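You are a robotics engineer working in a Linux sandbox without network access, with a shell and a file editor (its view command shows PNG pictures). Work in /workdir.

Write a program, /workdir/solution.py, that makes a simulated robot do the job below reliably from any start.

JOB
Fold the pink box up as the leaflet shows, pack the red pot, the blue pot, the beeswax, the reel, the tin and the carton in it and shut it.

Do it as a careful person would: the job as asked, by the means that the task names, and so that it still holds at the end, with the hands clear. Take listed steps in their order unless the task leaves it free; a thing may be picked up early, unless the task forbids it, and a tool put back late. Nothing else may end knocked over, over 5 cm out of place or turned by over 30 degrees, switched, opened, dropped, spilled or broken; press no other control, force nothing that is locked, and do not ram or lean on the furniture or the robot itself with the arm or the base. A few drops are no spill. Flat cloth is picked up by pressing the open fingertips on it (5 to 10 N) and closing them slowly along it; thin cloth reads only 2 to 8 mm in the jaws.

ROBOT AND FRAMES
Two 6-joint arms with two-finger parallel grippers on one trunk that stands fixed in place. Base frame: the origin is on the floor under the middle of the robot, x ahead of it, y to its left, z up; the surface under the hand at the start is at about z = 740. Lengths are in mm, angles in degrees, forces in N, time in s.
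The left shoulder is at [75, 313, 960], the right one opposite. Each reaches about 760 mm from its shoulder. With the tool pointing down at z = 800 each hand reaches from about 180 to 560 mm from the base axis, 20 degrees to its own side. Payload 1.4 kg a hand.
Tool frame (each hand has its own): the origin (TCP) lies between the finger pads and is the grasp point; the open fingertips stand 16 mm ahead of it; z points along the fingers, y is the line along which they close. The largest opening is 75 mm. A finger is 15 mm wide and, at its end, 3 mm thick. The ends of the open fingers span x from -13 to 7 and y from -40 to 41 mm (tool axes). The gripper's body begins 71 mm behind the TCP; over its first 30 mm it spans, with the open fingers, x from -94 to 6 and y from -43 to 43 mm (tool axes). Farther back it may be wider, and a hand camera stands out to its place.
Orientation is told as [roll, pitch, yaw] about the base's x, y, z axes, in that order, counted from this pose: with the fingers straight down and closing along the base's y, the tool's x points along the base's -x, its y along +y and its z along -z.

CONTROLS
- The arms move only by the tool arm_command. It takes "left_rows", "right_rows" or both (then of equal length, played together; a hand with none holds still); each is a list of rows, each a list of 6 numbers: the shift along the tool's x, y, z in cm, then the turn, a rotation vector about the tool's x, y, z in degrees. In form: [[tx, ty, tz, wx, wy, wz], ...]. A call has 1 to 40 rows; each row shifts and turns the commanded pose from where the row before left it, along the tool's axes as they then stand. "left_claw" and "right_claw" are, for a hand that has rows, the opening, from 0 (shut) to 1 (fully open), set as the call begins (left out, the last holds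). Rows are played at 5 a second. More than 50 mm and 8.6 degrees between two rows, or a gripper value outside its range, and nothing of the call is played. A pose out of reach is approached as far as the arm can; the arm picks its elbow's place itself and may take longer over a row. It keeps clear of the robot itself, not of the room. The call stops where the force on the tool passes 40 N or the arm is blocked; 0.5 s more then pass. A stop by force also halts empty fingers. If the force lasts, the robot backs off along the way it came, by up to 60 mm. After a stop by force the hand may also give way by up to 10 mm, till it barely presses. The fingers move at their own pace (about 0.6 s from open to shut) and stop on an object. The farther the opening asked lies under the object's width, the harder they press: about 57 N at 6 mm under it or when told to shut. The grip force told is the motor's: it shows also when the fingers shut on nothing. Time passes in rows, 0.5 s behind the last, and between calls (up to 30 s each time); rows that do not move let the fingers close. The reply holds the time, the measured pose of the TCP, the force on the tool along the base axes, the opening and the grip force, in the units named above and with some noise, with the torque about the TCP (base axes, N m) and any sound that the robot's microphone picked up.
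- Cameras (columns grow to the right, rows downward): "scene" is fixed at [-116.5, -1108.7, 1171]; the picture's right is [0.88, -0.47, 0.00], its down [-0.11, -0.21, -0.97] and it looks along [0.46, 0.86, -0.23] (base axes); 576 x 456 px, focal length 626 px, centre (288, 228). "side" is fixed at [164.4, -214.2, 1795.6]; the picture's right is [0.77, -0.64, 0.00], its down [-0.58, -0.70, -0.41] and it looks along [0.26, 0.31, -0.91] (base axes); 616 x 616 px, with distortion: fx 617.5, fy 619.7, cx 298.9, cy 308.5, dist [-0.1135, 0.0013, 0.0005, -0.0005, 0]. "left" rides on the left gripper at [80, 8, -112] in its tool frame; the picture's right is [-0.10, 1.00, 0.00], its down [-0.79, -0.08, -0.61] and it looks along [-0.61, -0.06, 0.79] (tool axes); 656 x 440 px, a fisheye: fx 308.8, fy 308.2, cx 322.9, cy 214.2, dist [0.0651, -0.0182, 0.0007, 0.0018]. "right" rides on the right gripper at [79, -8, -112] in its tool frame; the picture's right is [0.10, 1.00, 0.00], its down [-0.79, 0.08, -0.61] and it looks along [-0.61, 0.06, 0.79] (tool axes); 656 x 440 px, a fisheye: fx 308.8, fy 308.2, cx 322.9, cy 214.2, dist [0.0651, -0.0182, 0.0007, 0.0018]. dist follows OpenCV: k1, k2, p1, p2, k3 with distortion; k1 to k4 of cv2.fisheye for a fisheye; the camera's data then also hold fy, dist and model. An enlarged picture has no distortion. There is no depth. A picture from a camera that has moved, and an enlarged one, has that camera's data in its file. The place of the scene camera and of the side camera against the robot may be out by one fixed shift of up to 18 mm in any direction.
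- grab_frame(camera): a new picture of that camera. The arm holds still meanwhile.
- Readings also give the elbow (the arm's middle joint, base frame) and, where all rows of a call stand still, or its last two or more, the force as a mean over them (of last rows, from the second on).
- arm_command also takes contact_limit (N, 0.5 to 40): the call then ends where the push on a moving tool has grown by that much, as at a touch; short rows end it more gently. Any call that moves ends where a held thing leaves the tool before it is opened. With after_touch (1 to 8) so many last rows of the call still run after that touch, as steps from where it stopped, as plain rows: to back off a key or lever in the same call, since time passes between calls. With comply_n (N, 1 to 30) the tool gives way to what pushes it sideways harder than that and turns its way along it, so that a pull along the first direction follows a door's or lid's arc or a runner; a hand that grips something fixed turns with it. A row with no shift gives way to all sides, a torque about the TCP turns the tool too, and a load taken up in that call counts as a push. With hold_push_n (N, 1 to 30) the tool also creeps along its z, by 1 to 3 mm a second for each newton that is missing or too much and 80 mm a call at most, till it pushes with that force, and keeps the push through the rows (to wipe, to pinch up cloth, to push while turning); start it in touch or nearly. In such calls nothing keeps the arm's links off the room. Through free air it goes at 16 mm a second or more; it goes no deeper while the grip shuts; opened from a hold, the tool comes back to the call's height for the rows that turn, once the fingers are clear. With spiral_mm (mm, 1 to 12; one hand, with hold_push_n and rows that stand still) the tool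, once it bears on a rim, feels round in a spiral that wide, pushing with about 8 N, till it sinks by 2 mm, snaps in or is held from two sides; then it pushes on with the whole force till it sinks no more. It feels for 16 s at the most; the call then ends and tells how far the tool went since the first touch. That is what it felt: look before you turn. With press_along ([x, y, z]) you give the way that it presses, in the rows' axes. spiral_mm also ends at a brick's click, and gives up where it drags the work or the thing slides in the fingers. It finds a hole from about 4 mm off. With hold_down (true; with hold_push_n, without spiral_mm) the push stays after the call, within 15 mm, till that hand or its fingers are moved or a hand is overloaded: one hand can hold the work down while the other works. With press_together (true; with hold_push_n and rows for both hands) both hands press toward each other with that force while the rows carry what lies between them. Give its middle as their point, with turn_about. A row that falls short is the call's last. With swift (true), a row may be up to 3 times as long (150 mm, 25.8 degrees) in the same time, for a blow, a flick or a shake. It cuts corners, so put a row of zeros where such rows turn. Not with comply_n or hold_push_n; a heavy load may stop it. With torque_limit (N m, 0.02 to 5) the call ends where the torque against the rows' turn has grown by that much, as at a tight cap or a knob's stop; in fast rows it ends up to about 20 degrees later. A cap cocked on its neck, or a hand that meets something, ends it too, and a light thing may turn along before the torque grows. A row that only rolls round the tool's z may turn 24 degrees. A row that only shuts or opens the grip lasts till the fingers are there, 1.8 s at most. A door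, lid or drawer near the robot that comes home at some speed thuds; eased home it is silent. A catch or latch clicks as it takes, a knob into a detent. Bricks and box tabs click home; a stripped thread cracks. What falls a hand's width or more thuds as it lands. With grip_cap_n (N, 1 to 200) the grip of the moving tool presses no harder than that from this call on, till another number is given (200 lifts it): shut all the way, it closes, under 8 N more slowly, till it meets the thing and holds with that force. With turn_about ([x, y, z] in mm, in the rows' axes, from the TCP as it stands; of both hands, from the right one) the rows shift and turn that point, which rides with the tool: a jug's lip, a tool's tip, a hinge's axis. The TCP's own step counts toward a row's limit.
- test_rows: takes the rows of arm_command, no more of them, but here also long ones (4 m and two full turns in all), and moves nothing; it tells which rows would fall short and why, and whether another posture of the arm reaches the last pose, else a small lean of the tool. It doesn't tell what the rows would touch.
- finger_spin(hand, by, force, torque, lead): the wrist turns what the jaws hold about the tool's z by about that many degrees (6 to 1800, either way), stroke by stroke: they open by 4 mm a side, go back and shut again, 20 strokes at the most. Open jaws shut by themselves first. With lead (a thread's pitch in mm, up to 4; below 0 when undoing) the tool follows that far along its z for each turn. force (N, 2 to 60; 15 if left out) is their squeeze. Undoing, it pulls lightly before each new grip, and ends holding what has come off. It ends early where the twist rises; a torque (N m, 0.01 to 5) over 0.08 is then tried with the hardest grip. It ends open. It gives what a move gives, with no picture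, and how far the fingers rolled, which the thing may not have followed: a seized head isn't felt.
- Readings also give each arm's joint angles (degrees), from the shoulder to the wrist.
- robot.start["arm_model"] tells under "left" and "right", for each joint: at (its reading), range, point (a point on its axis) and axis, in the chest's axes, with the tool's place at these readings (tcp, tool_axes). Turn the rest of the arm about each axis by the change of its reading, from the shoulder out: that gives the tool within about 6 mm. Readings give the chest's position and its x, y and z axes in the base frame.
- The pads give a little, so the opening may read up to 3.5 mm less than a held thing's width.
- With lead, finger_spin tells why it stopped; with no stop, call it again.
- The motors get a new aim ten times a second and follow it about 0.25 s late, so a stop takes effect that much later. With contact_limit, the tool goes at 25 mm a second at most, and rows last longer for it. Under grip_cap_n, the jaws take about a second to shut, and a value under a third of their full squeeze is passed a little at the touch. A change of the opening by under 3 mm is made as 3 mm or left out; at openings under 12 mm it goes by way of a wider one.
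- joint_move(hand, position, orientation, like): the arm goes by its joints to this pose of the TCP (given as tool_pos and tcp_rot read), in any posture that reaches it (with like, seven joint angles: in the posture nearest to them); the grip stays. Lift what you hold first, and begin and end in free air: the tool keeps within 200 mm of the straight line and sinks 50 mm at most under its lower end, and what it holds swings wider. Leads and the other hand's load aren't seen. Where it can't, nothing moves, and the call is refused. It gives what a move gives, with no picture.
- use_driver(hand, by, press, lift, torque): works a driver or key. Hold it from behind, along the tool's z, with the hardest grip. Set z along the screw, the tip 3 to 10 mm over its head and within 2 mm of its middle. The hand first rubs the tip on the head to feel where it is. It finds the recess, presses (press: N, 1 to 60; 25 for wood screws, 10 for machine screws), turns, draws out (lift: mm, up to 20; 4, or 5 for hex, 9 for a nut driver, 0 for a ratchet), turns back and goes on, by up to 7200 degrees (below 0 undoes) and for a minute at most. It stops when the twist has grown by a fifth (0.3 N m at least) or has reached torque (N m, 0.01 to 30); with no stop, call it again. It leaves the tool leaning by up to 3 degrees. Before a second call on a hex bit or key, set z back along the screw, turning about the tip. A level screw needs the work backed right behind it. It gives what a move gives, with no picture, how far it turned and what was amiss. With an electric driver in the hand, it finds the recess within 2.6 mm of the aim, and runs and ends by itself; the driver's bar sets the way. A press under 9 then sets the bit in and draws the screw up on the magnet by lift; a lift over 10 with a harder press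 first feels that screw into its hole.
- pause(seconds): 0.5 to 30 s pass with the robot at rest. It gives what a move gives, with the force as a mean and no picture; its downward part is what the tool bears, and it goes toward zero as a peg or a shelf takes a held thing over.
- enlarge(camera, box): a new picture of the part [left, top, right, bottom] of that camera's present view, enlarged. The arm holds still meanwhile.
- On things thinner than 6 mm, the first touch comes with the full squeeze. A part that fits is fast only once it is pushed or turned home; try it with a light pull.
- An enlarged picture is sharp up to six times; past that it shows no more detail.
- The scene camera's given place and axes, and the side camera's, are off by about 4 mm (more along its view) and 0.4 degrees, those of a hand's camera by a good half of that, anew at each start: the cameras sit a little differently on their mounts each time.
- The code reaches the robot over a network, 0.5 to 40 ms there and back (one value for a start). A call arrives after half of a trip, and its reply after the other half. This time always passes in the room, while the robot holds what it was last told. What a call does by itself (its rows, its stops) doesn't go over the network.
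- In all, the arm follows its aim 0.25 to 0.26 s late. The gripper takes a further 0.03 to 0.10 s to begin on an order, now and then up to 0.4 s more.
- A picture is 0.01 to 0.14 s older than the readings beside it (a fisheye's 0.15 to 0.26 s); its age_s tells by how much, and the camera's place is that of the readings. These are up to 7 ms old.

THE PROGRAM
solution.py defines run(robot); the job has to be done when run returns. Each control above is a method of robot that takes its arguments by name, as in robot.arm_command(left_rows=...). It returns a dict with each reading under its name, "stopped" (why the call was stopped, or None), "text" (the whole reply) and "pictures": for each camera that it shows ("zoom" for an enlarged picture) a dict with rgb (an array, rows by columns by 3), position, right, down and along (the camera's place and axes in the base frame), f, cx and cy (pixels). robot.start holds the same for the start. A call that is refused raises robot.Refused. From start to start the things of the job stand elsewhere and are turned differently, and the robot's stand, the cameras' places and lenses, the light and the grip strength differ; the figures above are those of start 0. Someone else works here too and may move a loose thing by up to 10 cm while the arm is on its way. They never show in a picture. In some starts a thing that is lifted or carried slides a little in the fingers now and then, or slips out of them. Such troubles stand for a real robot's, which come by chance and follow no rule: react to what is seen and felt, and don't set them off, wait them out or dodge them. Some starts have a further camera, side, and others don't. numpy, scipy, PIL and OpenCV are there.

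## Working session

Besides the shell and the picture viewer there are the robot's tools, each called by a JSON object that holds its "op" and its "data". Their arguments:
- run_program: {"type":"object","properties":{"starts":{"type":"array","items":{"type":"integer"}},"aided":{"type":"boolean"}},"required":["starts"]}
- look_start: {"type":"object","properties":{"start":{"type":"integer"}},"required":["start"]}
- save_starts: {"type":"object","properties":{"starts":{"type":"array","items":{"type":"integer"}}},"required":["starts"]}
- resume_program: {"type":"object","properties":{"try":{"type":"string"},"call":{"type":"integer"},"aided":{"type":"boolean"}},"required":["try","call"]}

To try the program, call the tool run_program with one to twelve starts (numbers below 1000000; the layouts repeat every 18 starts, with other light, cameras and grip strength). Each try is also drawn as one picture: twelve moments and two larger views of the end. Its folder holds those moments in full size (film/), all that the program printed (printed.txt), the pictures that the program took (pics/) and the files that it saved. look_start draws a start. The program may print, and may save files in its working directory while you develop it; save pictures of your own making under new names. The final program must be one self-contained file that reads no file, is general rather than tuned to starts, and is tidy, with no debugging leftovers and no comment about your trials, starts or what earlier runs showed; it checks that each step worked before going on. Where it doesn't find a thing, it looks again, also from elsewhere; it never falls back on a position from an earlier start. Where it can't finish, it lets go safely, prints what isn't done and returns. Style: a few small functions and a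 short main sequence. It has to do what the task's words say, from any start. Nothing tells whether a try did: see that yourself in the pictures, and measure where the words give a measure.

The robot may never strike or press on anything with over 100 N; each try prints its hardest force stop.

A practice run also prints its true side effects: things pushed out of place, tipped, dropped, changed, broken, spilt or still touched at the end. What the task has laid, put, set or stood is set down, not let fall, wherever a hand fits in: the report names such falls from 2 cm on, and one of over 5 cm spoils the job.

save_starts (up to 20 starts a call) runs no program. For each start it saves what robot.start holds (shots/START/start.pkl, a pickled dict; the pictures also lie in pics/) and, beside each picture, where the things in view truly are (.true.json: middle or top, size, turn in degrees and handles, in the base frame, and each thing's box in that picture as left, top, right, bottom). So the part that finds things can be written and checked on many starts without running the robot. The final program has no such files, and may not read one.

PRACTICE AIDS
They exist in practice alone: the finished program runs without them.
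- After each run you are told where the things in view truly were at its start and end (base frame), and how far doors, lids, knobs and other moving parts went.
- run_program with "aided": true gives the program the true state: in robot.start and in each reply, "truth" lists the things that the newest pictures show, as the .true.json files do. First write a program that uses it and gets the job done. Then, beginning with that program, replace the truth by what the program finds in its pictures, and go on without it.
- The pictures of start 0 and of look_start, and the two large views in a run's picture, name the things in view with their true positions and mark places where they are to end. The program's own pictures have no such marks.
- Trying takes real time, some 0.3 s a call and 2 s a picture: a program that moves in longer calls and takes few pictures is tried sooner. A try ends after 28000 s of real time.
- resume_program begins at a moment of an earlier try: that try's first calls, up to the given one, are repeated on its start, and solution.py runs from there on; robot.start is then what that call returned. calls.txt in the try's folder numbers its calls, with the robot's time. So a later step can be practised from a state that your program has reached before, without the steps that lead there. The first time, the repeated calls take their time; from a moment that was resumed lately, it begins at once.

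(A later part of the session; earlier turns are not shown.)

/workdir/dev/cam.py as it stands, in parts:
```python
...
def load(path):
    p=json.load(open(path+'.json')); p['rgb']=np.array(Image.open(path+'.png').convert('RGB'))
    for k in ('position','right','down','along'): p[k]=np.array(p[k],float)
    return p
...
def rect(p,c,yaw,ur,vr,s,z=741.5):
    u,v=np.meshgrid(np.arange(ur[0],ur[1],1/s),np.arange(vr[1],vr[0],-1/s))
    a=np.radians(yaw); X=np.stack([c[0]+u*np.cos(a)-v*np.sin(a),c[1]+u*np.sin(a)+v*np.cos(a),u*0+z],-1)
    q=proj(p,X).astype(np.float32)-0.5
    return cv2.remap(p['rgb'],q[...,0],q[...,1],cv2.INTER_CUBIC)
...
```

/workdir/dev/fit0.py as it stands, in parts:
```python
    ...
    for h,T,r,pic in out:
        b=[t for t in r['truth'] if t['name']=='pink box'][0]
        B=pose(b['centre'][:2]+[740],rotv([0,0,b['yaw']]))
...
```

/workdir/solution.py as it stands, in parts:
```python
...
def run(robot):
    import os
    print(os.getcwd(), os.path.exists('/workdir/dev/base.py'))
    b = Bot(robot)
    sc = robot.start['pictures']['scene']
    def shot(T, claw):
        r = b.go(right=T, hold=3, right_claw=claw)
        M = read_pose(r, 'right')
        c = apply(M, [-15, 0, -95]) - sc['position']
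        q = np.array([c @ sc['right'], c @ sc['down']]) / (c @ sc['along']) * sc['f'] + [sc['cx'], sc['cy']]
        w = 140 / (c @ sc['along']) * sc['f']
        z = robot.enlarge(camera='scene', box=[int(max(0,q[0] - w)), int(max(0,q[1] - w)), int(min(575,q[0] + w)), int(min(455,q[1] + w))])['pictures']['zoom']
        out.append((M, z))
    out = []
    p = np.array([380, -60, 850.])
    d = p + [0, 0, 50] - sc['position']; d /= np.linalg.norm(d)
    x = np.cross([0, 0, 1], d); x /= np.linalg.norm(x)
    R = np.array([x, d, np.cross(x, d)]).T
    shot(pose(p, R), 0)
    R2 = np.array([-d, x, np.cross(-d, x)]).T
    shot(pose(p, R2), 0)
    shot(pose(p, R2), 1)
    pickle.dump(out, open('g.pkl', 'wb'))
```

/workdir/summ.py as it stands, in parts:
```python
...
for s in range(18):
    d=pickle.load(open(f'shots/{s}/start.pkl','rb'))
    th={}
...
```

```bash
cd /workdir; cat > dev/a_base.py <<'E'
import numpy as np
import cv2
from scipy.optimize import least_squares
from scipy.spatial.transform import Rotation as Rot

HANDS = ('left', 'right')
DOWN = np.diag([-1.0, 1.0, -1.0])
TABLE = 740.0
TIP = 16.0


class Failed(Exception):
    pass


def rotv(v):
    return cv2.Rodrigues(np.radians(np.asarray(v, float)))[0]


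def vec(R):
    return np.degrees(Rot.from_matrix(R).as_rotvec())


def unit(v):
    return np.asarray(v, float) / np.linalg.norm(v)


def pose(p, R=np.eye(3)):
    T = np.eye(4)
    T[:3, :3], T[:3, 3] = R, p
    return T


def inv(T):
    return pose(-T[:3, :3].T @ T[:3, 3], T[:3, :3].T)


def apply(T, X):
    return np.asarray(X, float) @ T[:3, :3].T + T[:3, 3]


def about(point, v):
    R = rotv(v)
    return pose(point - R @ point, R)


def flat_pose(x, y, yaw):
    return pose([x, y, TABLE], rotv([0, 0, yaw]))


def rpy(r, p, y):
    return Rot.from_euler('xyz', [r, p, y], degrees=True).as_matrix() @ DOWN


def blend(A, B, t):
    return pose(A[:3, 3] + t * (B[:3, 3] - A[:3, 3]), A[:3, :3] @ rotv(t * vec(A[:3, :3].T @ B[:3, :3])))


def gap(A, B):
    return np.linalg.norm(A[:3, 3] - B[:3, 3]), np.linalg.norm(vec(A[:3, :3].T @ B[:3, :3]))


def read_pose(r, h):
    return pose(r[h + '_tool_pos'], rpy(*r[h + '_tcp_rot']))


def cam_pose(pic):
    return pose(pic['position'], Rot.from_matrix(np.array([pic['right'], pic['down'], pic['along']]).T).as_matrix())


def project(pic, c):
    """Pixels of points given in the camera's frame."""
    x, y, z = c[..., 0], c[..., 1], c[..., 2]
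    k = pic.get('dist')
    if pic.get('model') == 'fisheye':
        r = np.hypot(x, y) + 1e-9
        t = np.arctan2(r, z)
        s = t * (1 + t**2 * (k[0] + t**2 * (k[1] + t**2 * (k[2] + t**2 * k[3])))) / r
    else:
        s = 1 / np.maximum(z, 1.0)
        if k is not None:
            r2 = np.minimum((x * x + y * y) * s * s, 1.5)
            s = s * (1 + r2 * (k[0] + r2 * k[1]))
    return np.stack([pic['f'] * x * s + pic['cx'], pic.get('fy', pic['f']) * y * s + pic['cy']], -1)
E
cat > dev/b_arm.py <<'E'


REAL = [0, 1, 3, 4, 5, 6]
LAG = np.array([0.15, 0.85, 0.55, 0.4, 0.42, 0.4])


class Arm:
    """One arm: its chain of joints, its calibration and the command it follows."""

    def __init__(self, start, name):
        m, chest = start['arm_model'][name], np.array(start['chest position'])
        self.name = name
        self.q0 = np.array(m['at'])[REAL]
        self.lo, self.hi = np.array(m['range'])[REAL].T
        self.points = np.array(m['point'])[REAL] + chest
        self.axes = np.array([unit(a) for a in np.array(m['axis'])[REAL]])
        self.T0 = pose(np.array(m['tcp']) + chest, Rot.from_matrix(np.array(m['tool_axes']).T).as_matrix())
        self.offset = np.zeros(6)
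        self.mount = inv(read_pose(start, name)) @ cam_pose(start['pictures'][name])
        self.read(start)
        self.resync()

    def chain(self, q):
        T, pts, axs = np.eye(4), np.empty((6, 3)), np.empty((6, 3))
        for i, d in enumerate(q - self.q0):
            pts[i], axs[i] = apply(T, self.points[i]), T[:3, :3] @ self.axes[i]
            T = T @ about(self.points[i], self.axes[i] * d)
        return T @ self.T0, pts, axs

    def solve(self, T, q, margin=0.0):
        q = np.array(q, float)
        for _ in range(30):
            F, pts, axs = self.chain(q)
            e = np.r_[T[:3, 3] - F[:3, 3], 200 * cv2.Rodrigues(T[:3, :3] @ F[:3, :3].T)[0].ravel()]
            if np.linalg.norm(e) < 0.05:
                break
            J = np.vstack([np.cross(axs, F[:3, 3] - pts).T, 200 * axs.T])
            d = np.degrees(J.T @ np.linalg.solve(J @ J.T + 20 * np.eye(6), e))
            q = np.clip(q + d / max(1, np.abs(d).max() / 25), self.lo + margin, self.hi - margin)
        return q, np.linalg.norm(e)

    def sag(self, q):
        T, pts, axs = self.chain(q)
        lever = np.cross(apply(T, [-35, 0, -100]) - pts, [0, 0, -1])
        return (lever * axs).sum(1) * np.array([0, 0, 0, 0.005, 0.004, 0])

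    def true(self, q):
        return self.chain(q + self.offset + self.sag(q))[0]

    def joints(self, T, seed, margin=3.0):
        q, err = self.solve(T, seed + self.offset, margin)
        return q - self.offset - self.sag(q), err

    def read(self, r):
        self.q = self.solve(read_pose(r, self.name), np.array(r[self.name + '_joint angles'])[REAL], -5)[0]
        self.force = np.array(r.get(self.name + '_mean force', r[self.name + '_wrist_force']))
        self.opening = r[self.name + '_opening']

    def resync(self):
        self.aim, self.lead = self.q.copy(), np.zeros(6)

    @property
    def now(self):
        return self.true(self.q)

    @property
    def goal(self):
        return self.true(self.aim)

    def rows(self, path):
        """Rows that lead through the joint path, ahead of it by the joints' friction."""
        rows, states, aim, lead = [], [], self.aim, self.lead
        last = self.chain(aim + lead)[0]
        for q in path:
            lead = np.clip(lead + 3 * (q - aim), -LAG, LAG)
            aim, T = q, self.chain(q + lead)[0]
            D, last = inv(last) @ T, T
            rows.append([float(x) for x in np.r_[D[:3, 3] / 10, vec(D[:3, :3])]])
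            states.append((aim, lead))
        return rows, states


class Bot:
    def __init__(self, robot):
        self.robot, self.reply = robot, robot.start
        self.arms = {h: Arm(robot.start, h) for h in HANDS}

    def take(self, reply):
        self.reply = reply
        for a in self.arms.values():
            a.read(reply)

    def plan(self, ways, step, turn):
        paths = {h: [self.arms[h].aim] for h in ways}
        for i in range(max(map(len, ways.values()))):
            ends = {h: (self.arms[h].true(paths[h][-1]), w[min(i, len(w) - 1)]) for h, w in ways.items()}
            n = int(max(1, *[np.ceil(max(d / step, a / turn) - 0.05) for d, a in (gap(*e) for e in ends.values())]))
            for h, (A, B) in ends.items():
                for j in range(n):
                    q, err = self.arms[h].joints(blend(A, B, (j + 1) / n), paths[h][-1])
                    if err > 3 and j == n - 1:
                        raise Failed(f'the {h} hand does not reach {B[:3, 3].round()} ({err:.0f}, {q.round()})')
                    paths[h].append(q)
        return {h: p[1:] for h, p in paths.items()}

    def play(self, paths, hold=0, **options):
        made = {h: self.arms[h].rows(p + p[-1:] * hold) for h, p in paths.items()}
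        total = len(next(iter(made.values()))[0])
        for i in range(0, total, 40):
            r = self.robot.arm_command(**{h + '_rows': m[0][i:i + 40] for h, m in made.items()}, **options)
            self.take(r)
            short = [k for k in r if 'out of reach' in k]
            for h, m in made.items():
                arm = self.arms[h]
                arm.aim, arm.lead = m[1][min(i + 40, total) - 1]
                if r['stopped'] or any(k.startswith(h) for k in short):
                    arm.resync()
            if r['stopped'] or short:
                print('   stop:', r['stopped'], [(k, r[k]) for k in short])
                return False
        return True

    def go(self, step=36, turn=6, **kw):
        ways = {h: kw.pop(h) for h in HANDS if h in kw}
        ways = {h: [w] if isinstance(w, np.ndarray) else list(w) for h, w in ways.items()}
        return self.play(self.plan(ways, step, turn), **kw)

    def swing(self, **kw):
        """Through free air, by the joints."""
        ends = {}
        for h in HANDS:
            if h in kw:
                arm, T = self.arms[h], kw.pop(h)
                q, err = arm.joints(T, arm.aim)
                if err > 3:
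                    raise Failed(f'the {h} hand does not reach {T[:3, 3].round()} ({err:.0f}, {q.round()})')
                ends[h] = q
        n = 1
        while True:
            paths = {h: list(np.linspace(self.arms[h].aim, q, n + 1)) for h, q in ends.items()}
            poses = [[self.arms[h].chain(q)[0] for q in p] for h, p in paths.items()]
            worst = max(max(d / 36, a / 6) for p in poses for d, a in map(gap, p, p[1:]))
            if worst <= 1:
                return self.play({h: p[1:] for h, p in paths.items()}, **kw)
            n = max(n + 1, int(n * worst))

    def picture(self, h):
        return self.robot.grab_frame(camera=h)['pictures'][h]
E
cat > dev/c_box.py <<'E'


CARD = 3.0


def mirrored(half):
    return half + [(-u, v) for u, v in half[::-1]]


def blank():
    """The blank's panels: parent, a point on the crease, its axis, the outline and the outline's creased sides."""
    panels = {
        'base': (None, (0, 0), (1, 0), mirrored([(76.5, 81.5), (76.5, -81.5)]), {0, 1, 2, 3}),
        'front': ('base', (0, -81.5), (-1, 0), mirrored([(78, -81.5), (78, -129.5)]), {1, 3}),
        'top': ('front', (0, -129.5), (-1, 0), mirrored([(73.4, -129.5), (73.4, -135.5)]), {1, 3}),
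        'inner': ('top', (0, -135.5), (-1, 0), mirrored([(73.2, -135.5), (71, -182.7), (57.5, -182.7), (57.5, -185.7), (26, -185.7), (26, -182.7)]), {11}),
        'back': ('base', (0, 81.5), (1, 0), mirrored([(76.5, 129.5), (76.5, 81.5)]), {1, 3}),
        'lid': ('back', (0, 129.5), (1, 0), mirrored([(72.2, 283), (72.2, 129.5)]), {0, 1, 2, 3}),
        'flap': ('lid', (0, 283), (1, 0), mirrored([(55.7, 322.6), (67.5, 283)]), {1}),
    }
    for s, n in ((1, '+'), (-1, '-')):
        for name, parent, point, axis, outline, creased in (
                ('side', 'base', (76.5, 0), (0, -s), [(76.5, 78.7), (124.3, 78.7), (124.3, -78.5), (76.5, -78.5)], {0, 2, 3}),
                ('fear', 'side' + n, (0, -78.5), (-1, 0), [(79.7, -78.5), (122.7, -78.5), (122.7, -118.7), (112.8, -138), (79.7, -138)], {0}),
                ('bear', 'side' + n, (0, 78.7), (1, 0), [(79.7, 78.7), (122.7, 78.7), (122.7, 113.6), (112.6, 134), (79.7, 134)], {0}),
                ('wing', 'lid', (72.2, 0), (0, -s), [(72.2, 276), (112.2, 261), (112.2, 180.4), (106.4, 168), (98, 155), (89.6, 144), (83, 139), (72.2, 136.7)], {7})):
            panels[name + n] = (parent, (s * point[0], point[1]), axis, [(s * u, v) for u, v in outline], creased)
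    return panels


PANELS = blank()
NAMES = list(PANELS)
SLOTS = [[(s * 23.8, -72.9), (s * 60.3, -72.9), (s * 60.3, -77.5), (s * 23.8, -77.5)] for s in (1, -1)]


def panel_poses(angles):
    out = {'base': np.eye(4)}
    for n, (parent, point, axis, _, _) in PANELS.items():
        if parent:
            out[n] = out[parent] @ about(np.array([*point, CARD / 2]), np.array([*axis, 0]) * angles.get(n, 0.0))
    return out


def cut_edges(spacing=4.0):
    """Points on the cut edges of the flat blank, with outward normals and their panel's number."""
    out = []
    shapes = [(i, p[3], p[4], 1) for i, p in enumerate(PANELS.values())] + [(0, s, (), -1) for s in SLOTS]
    for i, outline, creased, sign in shapes:
        P = np.array(outline, float)
        sign *= np.sign(cv2.contourArea(P.astype(np.float32), True))
        for j, (a, b) in enumerate(zip(P, np.roll(P, -1, 0))):
            length = np.linalg.norm(b - a)
            if j not in creased and length > 4:
                t, k = (b - a) / length, max(1, int((length - 2) / spacing))
                out += [[*(a + t * (1 + (m + 0.5) / k * (length - 2))), sign * t[1], -sign * t[0], i] for m in range(k)]
    out = np.array(out)
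    zero = np.zeros((len(out), 1))
    return np.hstack([out[:, :2], zero]), np.hstack([out[:, 2:4], zero]), out[:, 4].astype(int)


EDGE_P, EDGE_N, EDGE_PANEL = cut_edges()


def inside(outline, P):
    A = np.array(outline, float)
    B = np.roll(A, -1, 0)
    x, y = P[:, :1], P[:, 1:2]
    cross = ((A[:, 1] > y) != (B[:, 1] > y)) & (x < A[:, 0] + (y - A[:, 1]) * (B[:, 0] - A[:, 0]) / (B[:, 1] - A[:, 1] + 1e-9))
    return cross.sum(1) % 2 == 1


class View:
    """A picture made ready for finding the border of pink card."""

    def __init__(self, pic):
        self.pic = pic
        f = pic['rgb'].astype(np.float32)
        self.pink = np.dstack([f[..., 0] + f[..., 2] - 2 * f[..., 1], f.mean(2)])
        dark = (cv2.GaussianBlur(f, (0, 0), 1.5).max(2) < 75).astype(np.uint8)
        self.dark = cv2.dilate(cv2.morphologyEx(dark, cv2.MORPH_OPEN, np.ones((9, 9), np.uint8)), np.ones((9, 9), np.uint8))

    def border(self, q, n, reach):
        s = np.arange(-reach - 3, reach + 3.01, 0.5)
        g = (q[:, None] + n[:, None] * s[None, :, None] - 0.5).astype(np.float32)
        m, light = cv2.remap(self.pink, g[..., 0], g[..., 1], cv2.INTER_LINEAR).transpose(2, 0, 1)
        d = np.zeros_like(m)
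        d[:, 2:-2] = m[:, :-4] + m[:, 1:-3] - m[:, 3:-1] - m[:, 4:]
        score = d * (np.roll(m / (light + 8), 5, 1) > 0.2) * np.exp(-0.5 * (s / reach) ** 2)
        i, k = np.arange(len(q)), score[:, 6:-6].argmax(1) + 6
        w = np.maximum(np.stack([d[i, k + j] for j in range(-3, 4)], 1) - 0.3 * d[i, k][:, None], 0)
        found = q + n * (s[k] + 0.5 * (w @ np.arange(-3, 4)) / (w.sum(1) + 1e-6))[:, None]
        ok = (score[i, k] > 0.45 * np.maximum(m[i, k - 5], 15)) & self.free(found)
        return found, ok

    def free(self, q):
        H, W = self.dark.shape
        ok = (q[:, 0] > 4) & (q[:, 0] < W - 4) & (q[:, 1] > 4) & (q[:, 1] < H - 4)
        ok[ok] = self.dark[q[ok, 1].astype(int), q[ok, 0].astype(int)] == 0
        return ok

    def match(self, C, angles, reach):
        """Edge points of the model (C: the camera in the box's frame) paired with pixels."""
        poses = panel_poses(angles)
        T = np.array([poses[n] for n in NAMES])
        eye = np.array([apply(inv(t), C[:3, 3]) for t in T])
        P = EDGE_P + np.outer(eye[EDGE_PANEL, 2] > CARD / 2, [0, 0, CARD])
        X, N = place(T, P, EDGE_PANEL), np.einsum('nij,nj->ni', T[EDGE_PANEL, :3, :3], EDGE_N)
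        sight = eye[EDGE_PANEL] - P
        seen = np.abs(sight[:, 2]) > 0.1 * np.linalg.norm(sight, axis=1)
        for i, n in enumerate(NAMES):
            L = apply(inv(T[i]), X)
            t = (CARD / 2 - L[:, 2]) / (eye[i, 2] - L[:, 2])
            seen &= ~((t > 0) & (t < 1) & (EDGE_PANEL != i) & inside(PANELS[n][3], L + t[:, None] * (eye[i] - L)))
        K = inv(C)
        q = project(self.pic, apply(K, X))
        seen &= self.free(q) & (apply(K, X)[:, 2] > 10)
        k = np.flatnonzero(seen)
        if not len(k):
            return P[k], k, q[k], q[k], k
        t = project(self.pic, apply(K, X[k] + np.cross(N[k], T[EDGE_PANEL[k], :3, 2]))) - q[k]
        n = t[:, ::-1] * [-1, 1] / np.linalg.norm(t, axis=1)[:, None]
        n *= np.sign(((project(self.pic, apply(K, X[k] + N[k])) - q[k]) * n).sum(1))[:, None]
        found, ok = self.border(q[k], n, reach)
        return P[k][ok], EDGE_PANEL[k][ok], found[ok], n[ok], EDGE_PANEL[k]

    def misfit(self, C, T, matched):
        P, panel, found, n, _ = matched
        return ((project(self.pic, apply(inv(C), place(T, P, panel))) - found) * n).sum(1)


def place(T, P, panel):
    return np.einsum('nij,nj->ni', T[panel, :3, :3], P) + T[panel, :3, 3]


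def stack(angles):
    poses = panel_poses(angles)
    return np.array([poses[n] for n in NAMES])


def nudge(x):
    return pose(x[:3], rotv(x[3:6]))


def fit_flat(view, C):
    """The camera's pose against the flat blank, from a rough one."""
    T = stack({})
    for reach in (40, 30, 20, 12, 8, 5, 3, 3):
        m = view.match(C, {}, reach)
        s = least_squares(lambda x: np.r_[view.misfit(C @ nudge(x), T, m), x / [6, 6, 6, 4, 4, 4] * reach / 8],
                          np.zeros(6), loss='cauchy', f_scale=max(0.5, reach / 6), max_nfev=12)
        C = C @ nudge(s.x)
    return C, m, s.fun[:-6]
E
cat > dev/d_dev.py <<'E'


import pickle, sys
np.set_printoptions(suppress=True, precision=1, linewidth=170)
LOG = open('log.txt', 'w', buffering=1)
SHORT = {'left side': 'side-', 'right side': 'side+', 'left front ear': 'fear-', 'right front ear': 'fear+', 'left back ear': 'bear-', 'right back ear': 'bear+',
         'left lid wing': 'wing-', 'right lid wing': 'wing+', 'front wall': 'front', 'wall top': 'top', 'inner wall': 'inner', 'back wall': 'back', 'lid': 'lid', 'lid flap': 'flap'}


def print(*a):
    LOG.write(' '.join(str(x) for x in a) + '\n')


def truth(r):
    t = {x['name']: x for x in r.get('truth', [])}
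    b = t.get('pink box')
    return (b and (*b['centre'], b['yaw'], b['tilt'])), {SHORT[k[9:]]: v['now'] for k, v in t.items() if k[9:] in SHORT}


def true_box(r):
    b = truth(r)[0]
    return flat_pose(b[0], b[1], b[3])


def tip_pose(p, yaw, lean=(0, 0), at=(0, 0, TIP)):
    """lean: where the fingers point, as degrees toward +x and +y."""
    R = rotv([lean[1], -lean[0], 0]) @ rpy(0, 0, yaw)
    return pose(np.asarray(p, float) - R @ at, R)


def report(bot, tag, B, hands=HANDS):
    s = f'{tag:10s} t={bot.reply["time_s"]:.0f}'
    for h in hands:
        a = bot.arms[h]
        n, g = apply(inv(B) @ a.now, [0, 0, TIP]), apply(inv(B) @ a.goal, [0, 0, TIP])
        s += f' | {h[0]} tip {n} d {n - g} F {B[:3, :3].T @ a.force} o{a.opening:.0f}'
    b, ang = truth(bot.reply)
    print(s, '|', b, {k: round(v) for k, v in ang.items() if abs(v) > .5})


def snap(bot, B, cam='side', w=170, at=(0, 0, 20)):
    p = bot.robot.start['pictures'].get(cam) or bot.cams[cam]
    c = apply(inv(cam_pose(p)) @ B, at)
    q, r = project(p, c), w / c[2] * p['f']
    H, W = p['rgb'].shape[:2]
    return bot.robot.enlarge(camera=cam, box=[int(max(0, q[0] - r)), int(max(0, q[1] - r)), int(min(W, q[0] + r)), int(min(H, q[1] + r))])


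def quick_cal(bot):
    B = true_box(bot.robot.start)
    c = B[:2, 3]
    bot.swing(left=pose([260, 400, 960], DOWN), right=pose([260, -400, 960], DOWN), left_claw=0, right_claw=0)
    shots = {h: [] for h in HANDS}
    for yaw, lean, p in ((30, (0, 0), (300, 130, 880)), (100, (0, -20), (290, 110, 810)), (0, (20, 0), (420, 130, 800)), (70, (15, -15), (430, 110, 860)), (50, (25, 15), (350, 170, 810))):
        bot.swing(**{h: tip_pose([p[0], s * p[1] + c[1] * .5, p[2]], -s * yaw, (lean[0], s * lean[1])) for h, s in zip(HANDS, (1, -1))}, hold=1)
        for h in HANDS:
            arm = bot.arms[h]
            v = View(bot.picture(h))
            C, m, r = fit_flat(v, inv(B) @ arm.now @ arm.mount)
            shots[h].append((arm.q, C))
    for h in HANDS:
        arm, mount = bot.arms[h], bot.arms[h].mount

        def f(x):
            arm.offset, arm.mount = x[:6], mount @ nudge(x[6:])
            D = [inv(arm.true(q) @ arm.mount) @ B @ C for q, C in shots[h]]
            return np.r_[np.ravel([np.r_[d[:3, 3], 4 * vec(d[:3, :3])] for d in D]), x[:6] / 2, x[6:9] / 2, x[9:] / .25]
        s = least_squares(f, np.zeros(12))
        print(h, s.x, np.sqrt((f(s.x)[:-12] ** 2).mean()).round(2))
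    return B
E
cat > dev/e3.py <<'E'


def run(robot):
    bot = Bot(robot)
    B = quick_cal(bot)
    L = lambda p, yaw=-80, lean=(0, -15): B @ tip_pose(p, yaw, lean)
    R = lambda p, yaw=90, lean=(25, 0): B @ tip_pose(p, yaw, lean)
    bot.go(left=L([0, 70, 60]), right=R([-135, -40, 60]))
    report(bot, 'above', B)
    for z in (10, 6, 2, -2, -6, -10, -14):
        bot.go(left=L([0, 70, z]), hold=2, step=10)
        report(bot, f'L z{z}', B, ['left'])
    for z in (10, 4, 2, 0, -2):
        bot.go(right=R([-135, -40, z]), hold=2, step=10)
        report(bot, f'R z{z}', B, ['right'])
    for u in (-130, -127, -124, -121, -118):
        bot.go(right=R([u, -40, -1]), hold=2, step=3)
        report(bot, f'R u{u}', B, ['right'])
    snap(bot, B)
    for a in (5, 10, 15, 20, 30, 45, 60, 75, 90):
        r = 41
        t = np.radians(a)
        bot.go(right=R([-76.5 - r * np.cos(t), -40, r * np.sin(t)]), hold=2, step=3)
        report(bot, f'R a{a}', B, ['right'])
        if a in (20, 60, 90):
            snap(bot, B)
    bot.go(right=R([-120, -40, 60]), hold=2, step=5)
    report(bot, 'rel', B)
    for i in range(4):
        bot.take(robot.pause(seconds=5))
        report(bot, 'wait', B, [])
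    snap(bot, B)
E
cat > mk.sh <<'E'
#!/bin/bash
cd /workdir/dev; cat a_base.py b_arm.py c_box.py d_dev.py "$@" > ../solution.py; python3 -m py_compile ../solution.py
E
chmod +x mk.sh; ./mk.sh e3.py
```

```text
(no output)
```

{"op": "run_program", "data": {"starts": [0], "aided": true}}

```text
start 0: the program ran to its end; ended at 80 s after 53 calls; force stops 0; side effects: kit box is still touched; picture: runs/007_start0/film.png
truly, at the start (base frame, mm): pink box middle [386.0, -24.0, 741.0], turned 5.0 degrees; red pot middle [537.0, 235.0, 751.0], turned -177.0 degrees; pink box inside top [386.0, -22.0, 743.0], turned 5.0 degrees; blue pot middle [512.0, 352.0, 751.0], turned 20.0 degrees; beeswax middle [591.0, -194.0, 749.0], turned 19.0 degrees; reel middle [608.0, 58.0, 750.0], turned 126.0 degrees; tin middle [535.0, 51.0, 749.0], turned -180.0 degrees; carton middle [607.0, -77.0, 750.0], turned 64.0 degrees; purple t-shirt middle [447.0, 669.0, 765.0], its own corners (two of the hem, then the upper outer ends) [[380.0, 667.0, 742.0], [446.0, 644.0, 767.0], [424.0, 749.0, 741.0], [426.0, 591.0, 741.0]], the middle of its top edge [517.0, 741.0, 741.0], 20% lying open; teal peg bar middle [436.0, -528.0, 753.0], turned -87.0 degrees; pink peg bar middle [486.0, -532.0, 753.0], turned 88.0 degrees; pink box lid flap middle [360.0, 277.0, 741.0], turned to 0.0 degrees (shut 90.0, open 0.0); pink peg bar middle [536.0, -528.0, 753.0], turned -89.0 degrees; pink box inner wall middle [400.0, -183.0, 741.0], turned to 0.0 degrees (shut 90.0, open 0.0); pink box left front ear middle [295.0, -139.0, 741.0], turned to -0.0 degrees (shut 90.0, open 0.0); pink box wall top middle [398.0, -156.0, 741.0], turned to -0.0 degrees (shut 90.0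, open 0.0)
truly, at the end (base frame, mm): pink box middle [387.0, -24.0, 741.0], turned 5.0 degrees; red pot middle [537.0, 235.0, 751.0], turned -177.0 degrees; pink box inside top [386.0, -22.0, 743.0], turned 5.0 degrees; blue pot middle [512.0, 352.0, 751.0], turned 20.0 degrees; beeswax middle [591.0, -194.0, 749.0], turned 19.0 degrees; reel middle [608.0, 58.0, 750.0], turned 126.0 degrees; tin middle [535.0, 51.0, 749.0], turned -180.0 degrees; carton middle [607.0, -77.0, 750.0], turned 64.0 degrees; pink box back wall middle [377.0, 82.0, 741.0], turned to 0.1 degrees (shut 90.0, open 0.0); pink box left side middle [286.0, -33.0, 742.0], turned to 0.1 degrees (shut 90.0, open 0.0); pink box left front ear middle [296.0, -140.0, 742.0], turned to -0.0 degrees (shut 90.0, open 0.0); pink box left back ear middle [277.0, 72.0, 742.0], turned to 0.1 degrees (shut 90.0, open 0.0); pink box right back ear middle [478.0, 90.0, 742.0], turned to 0.1 degrees (shut 90.0, open 0.0); pink box right side middle [487.0, -15.0, 742.0], turned to 0.1 degrees (shut 90.0, open 0.0); pink box lid middle [369.0, 182.0, 742.0], turned to -0.1 degrees (shut 90.0, open 0.0); pink box front wall middle [396.0, -129.0, 742.0], turned to -0.0 degrees (shut 90.0, open 0.0)
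truly, parts that move: pink box lid flap turns from 90 (shut) to 0 (open) degrees: 0 at the start, 0 to 0 on the way, 0 at the end; pink box inner wall turns from 90 (shut) to 0 (open) degrees: 0 at the start, 0 to 0 on the way, 0 at the end; pink box left front ear turns from 90 (shut) to 0 (open) degrees: -0 at the start, -0 to -0 on the way, -0 at the end; pink box wall top turns from 90 (shut) to 0 (open) degrees: -0 at the start, -0 to -0 on the way, -0 at the end; pink box left lid wing turns from 90 (shut) to 0 (open) degrees: 0 at the start, 0 to 0 on the way, 0 at the end; pink box lid turns from 90 (shut) to 0 (open) degrees: 0 at the start, -0.1 to 0 on the way, -0.1 at the end; pink box left back ear turns from 90 (shut) to 0 (open) degrees: 0 at the start, 0 to 0.1 on the way, 0.1 at the end; pink box back wall turns from 90 (shut) to 0 (open) degrees: -0 at the start, -0 to 0.1 on the way, 0.1 at the end
```

```bash
cd /workdir; cat runs/007*/log.txt; ls runs/007*/pics | grep zoom.png
```

```text
left [-0.6  0.7 -1.   1.6  0.5  1.2 -0.7 -1.  -1.7  0.2 -0.1 -0.1] 0.73
right [-0.3 -0.6  0.8 -1.  -1.2 -2.5 -0.5 -1.1  0.1  0.2  0.  -0. ] 0.47
above      t=21 | l tip [-1.3 69.9 58.5] d [-1.3 -0.2 -1.5] F [-3.   2.5  0.6] o0 | r tip [-135.   -41.4   61.1] d [-0.  -1.4  1.1] F [-0.2  2.   1.1] o0 | (386.0, -24.0, 741.0, 5.0, 0) {}
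L z10      t=23 | l tip [-1.1 70.2  8.2] d [-1.   0.1 -1.8] F [ 0.2 -0.6  1.3] o0 | (386.0, -24.0, 741.0, 5.0, 0) {}
L z6       t=24 | l tip [-1.7 70.7  4.7] d [-1.7  0.7 -1.3] F [ 0.3 -0.5  1.5] o0 | (386.0, -24.0, 741.0, 5.0, 0) {}
L z2       t=25 | l tip [-1.7 70.5  4.2] d [-1.7  0.5  2.2] F [ 0.  -0.3  4. ] o0 | (386.0, -24.0, 741.0, 5.0, 0) {}
L z-2      t=27 | l tip [-1.7 70.6  3.9] d [-1.7  0.6  5.9] F [-1.   0.1  6. ] o0 | (386.0, -24.0, 741.0, 5.0, 0) {}
L z-6      t=28 | l tip [-1.6 70.6  3.6] d [-1.6  0.5  9.6] F [-1.   0.3  7.9] o0 | (386.0, -24.0, 741.0, 5.0, 0) {}
L z-10     t=29 | l tip [-1.6 70.6  3.3] d [-1.6  0.5 13.3] F [-1.3  0.9  9.7] o0 | (386.0, -24.0, 741.0, 5.0, 0) {}
L z-14     t=30 | l tip [-1.8 70.7  3. ] d [-1.7  0.7 17. ] F [-2.2  1.8 11.8] o0 | (386.0, -24.0, 741.0, 5.0, 0) {}
R z10      t=32 | r tip [-136.8  -42.     8.5] d [-1.8 -2.  -1.5] F [0.3 0.2 1.8] o0 | (386.0, -24.0, 741.0, 5.0, 0) {}
   stop: None [('right hand out of reach, approached as far as the arm can', "row 1 (row 1: the arm would meet the robot's body; short by 3.0 mm and 0.0 degrees)")]
R z4       t=33 | r tip [-137.   -42.5    5.2] d [0. 0. 0.] F [0.3 1.  1.9] o0 | (386.0, -24.0, 741.0, 5.0, 0) {}
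R z2       t=34 | r tip [-136.6  -43.3    2.3] d [-1.6 -3.3  0.3] F [-4.4 -3.   8.6] o0 | (386.0, -24.0, 741.0, 5.0, 0) {}
R z0       t=35 | r tip [-136.5  -43.3    2.4] d [-1.5 -3.4  2.4] F [-4.3 -2.3  9.6] o0 | (386.0, -24.0, 741.0, 5.0, 0) {}
R z-2      t=36 | r tip [-136.5  -43.3    2.3] d [-1.5 -3.4  4.3] F [-4.8 -2.3 10. ] o0 | (386.0, -24.0, 741.0, 5.0, 0) {}
R u-130    t=37 | r tip [-136.   -43.4    2.4] d [-6.  -3.5  3.4] F [-6.5 -1.3  9.8] o0 | (386.0, -24.0, 741.0, 5.0, 0) {}
R u-127    t=38 | r tip [-135.8  -43.5    2.3] d [-8.8 -3.5  3.3] F [-7.4 -1.9 10.3] o0 | (386.0, -24.0, 741.0, 5.0, 0) {}
R u-124    t=40 | r tip [-135.6  -43.4    2.1] d [-11.6  -3.4   3.1] F [-9.  -1.1 12.7] o0 | (386.0, -24.0, 741.0, 5.0, 0) {}
R u-121    t=41 | r tip [-135.3  -43.5    2.1] d [-14.3  -3.5   3.1] F [-10.6  -0.6  14.7] o0 | (386.0, -24.0, 741.0, 5.0, 0) {}
R u-118    t=42 | r tip [-134.9  -43.6    2.2] d [-16.9  -3.6   3.2] F [-12.1  -0.5  16.1] o0 | (386.0, -24.0, 741.0, 5.0, 0) {}
R a5       t=43 | r tip [-123.3  -38.7    4.3] d [-5.9  1.3  0.7] F [-2.5  0.5  1.6] o0 | (386.0, -24.0, 741.0, 5.0, 0) {}
R a10      t=44 | r tip [-123.   -38.7    4.5] d [-6.2  1.3 -2.6] F [-1.1  0.5 -0.5] o0 | (386.0, -24.0, 741.0, 5.0, 0) {}
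R a15      t=46 | r tip [-120.1  -38.5    7.2] d [-4.   1.5 -3.4] F [-0.3 -0.3 -1.8] o0 | (386.0, -24.0, 741.0, 5.0, 0) {}
R a20      t=47 | r tip [-118.2  -36.9   10.7] d [-3.2  3.1 -3.4] F [-0.6 -0.2 -1.6] o0 | (386.0, -24.0, 741.0, 5.0, 0) {}
R a30      t=49 | r tip [-115.5  -38.1   18. ] d [-3.5  1.8 -2.5] F [-0.6 -0.  -1.8] o0 | (386.0, -24.0, 741.0, 5.0, 0) {}
R a45      t=50 | r tip [-107.7  -37.2   26.8] d [-2.2  2.7 -2.2] F [-0.6 -0.4 -1.5] o0 | (386.0, -24.0, 741.0, 5.0, 0) {}
R a60      t=52 | r tip [-100.1  -37.9   33.3] d [-3.2  2.  -2.2] F [-0.3  0.  -1.7] o0 | (386.0, -24.0, 741.0, 5.0, 0) {}
R a75      t=54 | r tip [-89.2 -39.2  38.6] d [-2.1  0.7 -1. ] F [-1.2 -0.9 -0.6] o0 | (386.0, -24.0, 741.0, 5.0, 0) {}
R a90      t=56 | r tip [-79.5 -41.1  37.2] d [-3.  -1.2 -3.8] F [-1.4 -1.2  0.5] o0 | (386.0, -24.0, 741.0, 5.0, 0) {}
rel        t=58 | l tip [-1.7 70.4  3. ] d [-1.6  0.3 17. ] F [-2.3  1.7 12.3] o0 | r tip [-120.6  -41.    58.1] d [-0.6 -1.  -1.9] F [ 1.6  1.6 -1.3] o0 | (386.0, -24.0, 741.0, 5.0, 0) {}
wait       t=64 | (387.0, -24.0, 741.0, 5.0, 0) {}
wait       t=70 | (387.0, -24.0, 741.0, 5.0, 0) {}
wait       t=75 | (387.0, -24.0, 741.0, 5.0, 0) {}
wait       t=80 | (387.0, -24.0, 741.0, 5.0, 0) {}
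041_zoom.png
047_zoom.png
052_zoom.png
056_zoom.png
066_zoom.png
```

```bash
cd /workdir; python3 - <<'E'
import sys; sys.path.insert(0,'dev')
from cam import *
ims=[]
for s in (5,1,3):
    p=load(f'shots/{s}/pics/000_side'); p['rgb']=pickle.load(open(f'shots/{s}/start.pkl','rb'))['pictures']['side']['rgb']
    im=rect(p,(100,0),-90,(-500,500),(-250,200),.9,z=880)
    for x in range(-100,300,50): cv2.line(im,(0,int((300-x)*.9)),(20,int((300-x)*.9)),(255,255,0)); cv2.putText(im,str(x),(22,int((300-x)*.9)+4),0,.4,(255,255,0))
    ims.append(im)
Image.fromarray(np.vstack(ims)).save('pics/m1.png')
E
cat > dev/e4.py <<'E'


def run(robot):
    bot = Bot(robot)
    B = quick_cal(bot)
    out = []
    for h, p, yaw, lean in (('right', [400, -260, 740], 20, (10, 0)), ('left', [300, 380, 740], -50, (0, -20))):
        arm = bot.arms[h]
        P = lambda d: tip_pose(np.array(p) + d, yaw, lean)
        bot.go(**{h: P([0, 0, 60])})
        bot.go(**{h: P([0, 0, 5])})
        for d in ([0, 0, 0], [0, 0, -8], [0, 0, -16], [0, 0, -30], [8, 0, -30], [16, 0, -30], [0, 0, -30], [-16, 0, -30], [0, 0, -30], [0, 8, -30], [0, 16, -30], [0, 0, -30], [0, -16, -30], [0, 0, -30], [0, 0, -15], [0, 0, 0], [0, 0, 10]):
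            bot.go(**{h: P(d)}, hold=1)
            bot.take(robot.pause(seconds=1))
            report(bot, str(d), pose([0, 0, 740]), [h])
            T, pts, axs = arm.chain(arm.q)
            out.append((h, arm.aim + arm.lead - arm.q, arm.force, np.array(bot.reply[h + '_ft_torque']), T, pts, axs))
        bot.go(**{h: P([0, 0, 120])})
    pickle.dump(out, open('k.pkl', 'wb'))
    arm = bot.arms['right']
    for z in (745, 800, 850):
      for yaw in (0, 90):
        for x in range(300, 100, -10):
            q, e = arm.joints(tip_pose([x, -60, z], yaw), arm.aim)
            D = inv(arm.chain(arm.aim + arm.lead)[0]) @ arm.chain(q)[0]
            r = robot.test_rows(right_rows=[[float(v) for v in np.r_[D[:3, 3] / 10, vec(D[:3, :3])]]])
            if 'short' in r['text']:
                print(z, yaw, x, r['text'][:130]); break
E
./mk.sh e4.py
```

```text
(no output)
```

{"op": "run_program", "data": {"starts": [0], "aided": true}}

```text
start 0: the program ran to its end; ended at 111 s after 174 calls; force stops 0; side effects: none; picture: runs/008_start0/film.png
truly, at the start (base frame, mm): pink box middle [386.0, -24.0, 741.0], turned 5.0 degrees; red pot middle [537.0, 235.0, 751.0], turned -177.0 degrees; pink box inside top [386.0, -22.0, 743.0], turned 5.0 degrees; blue pot middle [512.0, 352.0, 751.0], turned 20.0 degrees; beeswax middle [591.0, -194.0, 749.0], turned 19.0 degrees; reel middle [608.0, 58.0, 750.0], turned 126.0 degrees; tin middle [535.0, 51.0, 749.0], turned -180.0 degrees; carton middle [607.0, -77.0, 750.0], turned 64.0 degrees; purple t-shirt middle [447.0, 669.0, 765.0], its own corners (two of the hem, then the upper outer ends) [[380.0, 667.0, 742.0], [446.0, 644.0, 767.0], [424.0, 749.0, 741.0], [426.0, 591.0, 741.0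]], the middle of its top edge [517.0, 741.0, 741.0], 20% lying open; teal peg bar middle [436.0, -528.0, 753.0], turned -87.0 degrees; pink peg bar middle [486.0, -532.0, 753.0], turned 88.0 degrees; pink box lid flap middle [360.0, 277.0, 741.0], turned to 0.0 degrees (shut 90.0, open 0.0); pink peg bar middle [536.0, -528.0, 753.0], turned -89.0 degrees; pink box inner wall middle [400.0, -183.0, 741.0], turned to 0.0 degrees (shut 90.0, open 0.0); pink box left front ear middle [295.0, -139.0, 741.0], turned to -0.0 degrees (shut 90.0, open 0.0); pink box wall top middle [398.0, -156.0, 741.0], turned to -0.0 degrees (shut 90.0, open 0.0)
truly, at the end (base frame, mm): pink box middle [386.0, -24.0, 741.0], turned 5.0 degrees; red pot middle [537.0, 235.0, 751.0], turned -177.0 degrees; pink box inside top [386.0, -22.0, 743.0], turned 5.0 degrees; blue pot middle [512.0, 352.0, 751.0], turned 20.0 degrees; beeswax middle [591.0, -194.0, 749.0], turned 19.0 degrees; reel middle [608.0, 58.0, 750.0], turned 126.0 degrees; tin middle [535.0, 51.0, 749.0], turned -180.0 degrees; carton middle [607.0, -77.0, 750.0], turned 64.0 degrees; pink box inner wall middle [400.0, -183.0, 741.0], turned to 0.0 degrees (shut 90.0, open 0.0); pink box wall top middle [398.0, -156.0, 741.0], turned to -0.0 degrees (shut 90.0, open 0.0); pink box lid flap middle [360.0, 277.0, 741.0], turned to 0.0 degrees (shut 90.0, open 0.0); pink box front wall middle [395.0, -129.0, 741.0], turned to -0.0 degrees (shut 90.0, open 0.0); pink box left front ear middle [295.0, -139.0, 741.0], turned to -0.0 degrees (shut 90.0, open 0.0); pink box right front ear middle [496.0, -122.0, 741.0], turned to -0.0 degrees (shut 90.0, open 0.0); pink box left lid wing middle [278.0, 177.0, 741.0], turned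 to 0.0 degrees (shut 90.0, open 0.0); pink box lid middle [368.0, 182.0, 741.0], turned to 0.0 degrees (shut 90.0, open 0.0)
truly, parts that move: pink box lid flap turns from 90 (shut) to 0 (open) degrees: 0 at the start, 0 to 0 on the way, 0 at the end; pink box inner wall turns from 90 (shut) to 0 (open) degrees: 0 at the start, 0 to 0 on the way, 0 at the end; pink box left front ear turns from 90 (shut) to 0 (open) degrees: -0 at the start, -0 to -0 on the way, -0 at the end; pink box wall top turns from 90 (shut) to 0 (open) degrees: -0 at the start, -0 to -0 on the way, -0 at the end; pink box left lid wing turns from 90 (shut) to 0 (open) degrees: 0 at the start, 0 to 0 on the way, 0 at the end; pink box lid turns from 90 (shut) to 0 (open) degrees: 0 at the start, 0 to 0 on the way, 0 at the end; pink box left back ear turns from 90 (shut) to 0 (open) degrees: 0 at the start, 0 to 0 on the way, 0 at the end; pink box back wall turns from 90 (shut) to 0 (open) degrees: -0 at the start, -0 to -0 on the way, -0 at the end
```

```bash
cd /workdir; tail -6 runs/008*/log.txt; python3 - <<'E'
import pickle,numpy as np
np.set_printoptions(suppress=True,precision=2,linewidth=170)
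out=pickle.load(open('runs/008_start0/k.pkl','rb'))
for H in ('right','left'):
    D=[];S=[];S2=[]
    for h,d,F,M,T,pts,axs in out:
        if h!=H: continue
        tip=T[:3,3]+16*T[:3,2]
        tau=-(np.cross(axs,T[:3,3]-pts)@F/1000+axs@M); tau2=-(np.cross(axs,tip-pts)@F/1000)
        D.append(d);S.append(tau);S2.append(tau2)
        print(d,F,M,tau)
    D=np.radians(D);S=np.array(S);S2=np.array(S2)
    for j in range(6):
        k=np.polyfit(D[:,j],S[:,j],1); k2=np.polyfit(D[:,j],S2[:,j],1); print(j,k,np.std(S[:,j]-np.polyval(k,D[:,j])).round(3),k2,np.std(S2[:,j]-np.polyval(k2,D[:,j])).round(3))
E
```

```text
745 0 160 right hand would fall short: row 1 (row 1: the arm would meet the robot's body; short by 16.0 mm and 1.0 degrees; no clear posture
745 90 200 right hand would fall short: row 1 (row 1: the arm would meet the robot's body; short by 7.0 mm and 2.0 degrees; no clear posture 
800 0 160 right hand would fall short: row 1 (row 1: the arm would meet the robot's body; short by 14.0 mm and 1.0 degrees; no clear posture
800 90 180 right hand would fall short: row 1 (row 1: the arm would meet the robot's body; short by 6.0 mm and 1.0 degrees; no clear posture 
850 0 160 right hand would fall short: row 1 (row 1: the arm would meet the robot's body; short by 12.0 mm and 1.0 degrees; no clear posture
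850 90 160 right hand would fall short: row 1 (row 1: the arm would meet the robot's body; short by 10.0 mm and 2.0 degrees; no clear posture
[-0.16  0.69  0.51 -0.52 -0.32  0.13] [-0.08  0.22  3.31] [-0.05  0.01  0.03] [-0.11  1.02  0.53 -0.05 -0.05  0.04]
[-0.18  1.94  0.75 -2.01 -0.32  0.11] [-1.35  0.54  8.28] [ 0.04 -0.02  0.01] [-0.25  2.4   0.9  -0.33  0.04 -0.01]
[-0.09  3.11  1.01 -3.55 -0.22  0.2 ] [-2.88  0.77 14.39] [ 0.07 -0.07 -0.02] [-0.35  4.08  1.35 -0.67  0.05 -0.06]
[-0.24  5.44  1.13 -5.99 -0.35  0.05] [-6.75 -0.64 24.96] [ 0.16 -0.2   0.03] [-0.09  6.73  1.54 -1.59 -0.16  0.01]
[-0.33  4.75  1.09 -7.99 -0.33 -0.58] [-6.82 -0.31 22.33] [ 0.14 -0.15  0.  ] [-0.17  5.87  0.95 -1.85 -0.08 -0.04]
[-0.48  4.86  0.7  -9.13 -0.23 -0.52] [-7.63  0.48 22.43] [ 0.07 -0.19  0.01] [-0.48  5.81  0.67 -2.12 -0.   -0.07]
[ 0.    3.32  2.08 -7.14 -0.16 -0.09] [-2.52  0.01 19.53] [ 0.11 -0.01  0.03] [-0.14  5.72  2.24 -0.75 -0.1   0.04]
[ 0.03  3.52  1.87 -3.62 -0.4   0.15] [-1.87 -0.26 18.98] [ 0.08 -0.09  0.  ] [ 0.01  5.71  2.61 -0.25 -0.22  0.04]
[-0.38  5.16  0.53 -5.74 -0.58 -0.58] [-7.15 -0.27 23.05] [ 0.16 -0.18  0.  ] [-0.2   6.05  1.05 -1.7  -0.09 -0.04]
[ 0.22  4.66  1.32 -6.9  -1.1   0.44] [-5.26 -1.28 22.14] [ 0.1  -0.15  0.05] [ 0.15  6.07  1.54 -1.41 -0.4   0.1 ]
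[ 0.64  4.75  1.04 -6.83 -2.49  1.07] [-6.22 -2.41 22.  ] [ 0.1  -0.16  0.03] [ 0.51  5.79  1.02 -1.7  -0.64  0.14]
[-0.54  3.8   1.95 -6.87 -1.1  -0.54] [-3.01  1.33 20.54] [ 0.03 -0.09 -0.04] [-0.53  6.05  2.37 -0.75 -0.03 -0.07]
[-1.26  3.79  1.27 -5.78  1.89 -1.48] [-2.84  3.29 18.9 ] [ 0.1  -0.06 -0.03] [-1.18  5.58  2.28 -0.58  0.55 -0.2 ]
[ 0.    4.23  0.88 -6.13  0.54  0.2 ] [-6.43 -0.86 19.32] [ 0.16 -0.16  0.06] [-0.04  4.98  0.67 -1.56 -0.11  0.04]
[-0.14  0.98  0.53 -3.3   0.22 -0.04] [-1.01 -0.3   6.85] [ 0.02 -0.03  0.02] [ 0.04  1.99  0.74 -0.28 -0.11  0.04]
[-0.08 -0.87  0.2  -0.61  0.2   0.01] [ 1.62  0.14 -1.37] [-0.01  0.06  0.02] [-0.   -0.17  0.39  0.34  0.01  0.03]
[-0.06 -0.74 -0.17  0.44  0.22  0.01] [ 0.62  0.07 -1.34] [ 0.01 -0.01  0.03] [-0.03 -0.3   0.03  0.17  0.03  0.03]
0 [49.29 -0.01] 0.108 [52.38  0.01] 0.117
1 [64.86  0.76] 0.563 [61.89  0.8 ] 0.606
2 [66.33  0.09] 0.288 [64.68  0.  ] 0.337
3 [13.59  0.25] 0.371 [15.47  0.29] 0.44
4 [13.26 -0.01] 0.113 [14.31 -0.07] 0.151
5 [7.25 0.01] 0.032 [5.63 0.01] 0.027
[-0.12  1.02  0.45 -1.02 -0.29 -0.03] [ 0.38 -0.24  4.8 ] [ 0.06  0.02 -0.04] [-0.13  1.18  0.67 -0.13  0.06 -0.  ]
[-0.12  2.36  0.72 -2.53 -0.31 -0.06] [-0.92 -0.34 10.68] [ 0.04  0.04 -0.08] [-0.09  2.29  0.77 -0.7   0.08 -0.07]
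[-0.02  3.56  1.13 -4.34 -0.2  -0.27] [-1.56 -0.3  18.56] [ 0.06  0.05 -0.03] [ 0.02  4.02  1.4  -1.18  0.14 -0.22]
[-0.09  5.38  2.33 -8.13 -0.17 -1.11] [-0.97  0.95 30.29] [ 0.05  0.12 -0.04] [ 0.27  6.92  3.   -1.62  0.14 -0.31]
[ 0.61  4.75  1.56 -8.83 -0.29 -0.97] [-2.    1.98 26.12] [ 0.01  0.14 -0.02] [ 0.62  5.81  2.12 -1.8  -0.12 -0.34]
[ 0.92  4.52  1.21 -9.6  -0.66 -1.13] [-3.34  2.28 25.18] [-0.01  0.11 -0.05] [ 0.78  5.39  1.45 -2.13 -0.26 -0.35]
[-0.21  3.5   2.77 -8.51 -0.03 -2.17] [ 1.63  1.52 24.66] [0.   0.23 0.04] [ 0.28  6.03  3.4  -0.88  0.13 -0.27]
[-0.14  4.01  2.9  -6.55  1.96 -1.98] [ 1.51  0.41 26.79] [-0.05  0.21  0.03] [ 0.    6.32  3.56 -0.83  0.49 -0.27]
[ 0.7   4.95  1.84 -7.87  0.85 -1.34] [-1.68  1.92 26.57] [-0.01  0.11 -0.01] [ 0.59  5.98  2.41 -1.58  0.01 -0.31]
[-0.19  4.88  1.59 -7.93  1.99 -2.37] [-0.35 -0.95 25.76] [0.   0.14 0.05] [-0.15  5.8   2.31 -1.6   0.54 -0.42]
[-0.39  4.6   1.47 -8.35  3.7  -2.25] [-0.13 -1.99 24.74] [0.04 0.12 0.  ] [-0.47  5.53  2.04 -1.68  0.76 -0.39]
[ 0.92  4.04  1.97 -7.61  0.92 -1.08] [ 0.51  3.   23.45] [-0.04  0.15  0.03] [ 0.72  5.7   3.18 -0.8  -0.03 -0.22]
[ 1.47  4.23  2.35 -7.39 -2.52 -0.78] [-0.57  5.15 26.22] [-0.01  0.17 -0.01] [ 1.29  6.26  3.42 -0.88 -0.65 -0.14]
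[ 0.17  5.02  1.87 -7.87  0.67 -1.97] [-0.96 -0.21 26.57] [0.04 0.13 0.02] [ 0.05  5.96  2.37 -1.61  0.28 -0.37]
[ 0.07  0.99  1.27 -4.67  0.68 -1.15] [ 1.96  0.76 10.08] [-0.03  0.13  0.03] [ 0.05  2.68  1.92 -0.09  0.14 -0.09]
[-0.02 -0.89  0.21 -0.5   0.5  -0.34] [ 1.66  0.74 -1.14] [-0.01  0.03  0.04] [ 0.08  0.06  0.63  0.45 -0.02  0.04]
[ 0.02 -0.74 -0.06  0.32  0.48 -0.3 ] [ 0.8   0.41 -1.06] [-0.03 -0.02  0.  ] [ 0.03 -0.07  0.26  0.26  0.01  0.05]
0 [45.4   0.07] 0.141 [45.58  0.07] 0.143
1 [62.74  0.84] 0.669 [62.87  0.9 ] 0.735
2 [69.87  0.22] 0.219 [73.09  0.19] 0.248
3 [11.85  0.25] 0.369 [11.49  0.27] 0.432
4 [12.31  0.01] 0.132 [13.49  0.14] 0.182
5 [ 8.74 -0.04] 0.093 [ 5.83 -0.06] 0.113
```

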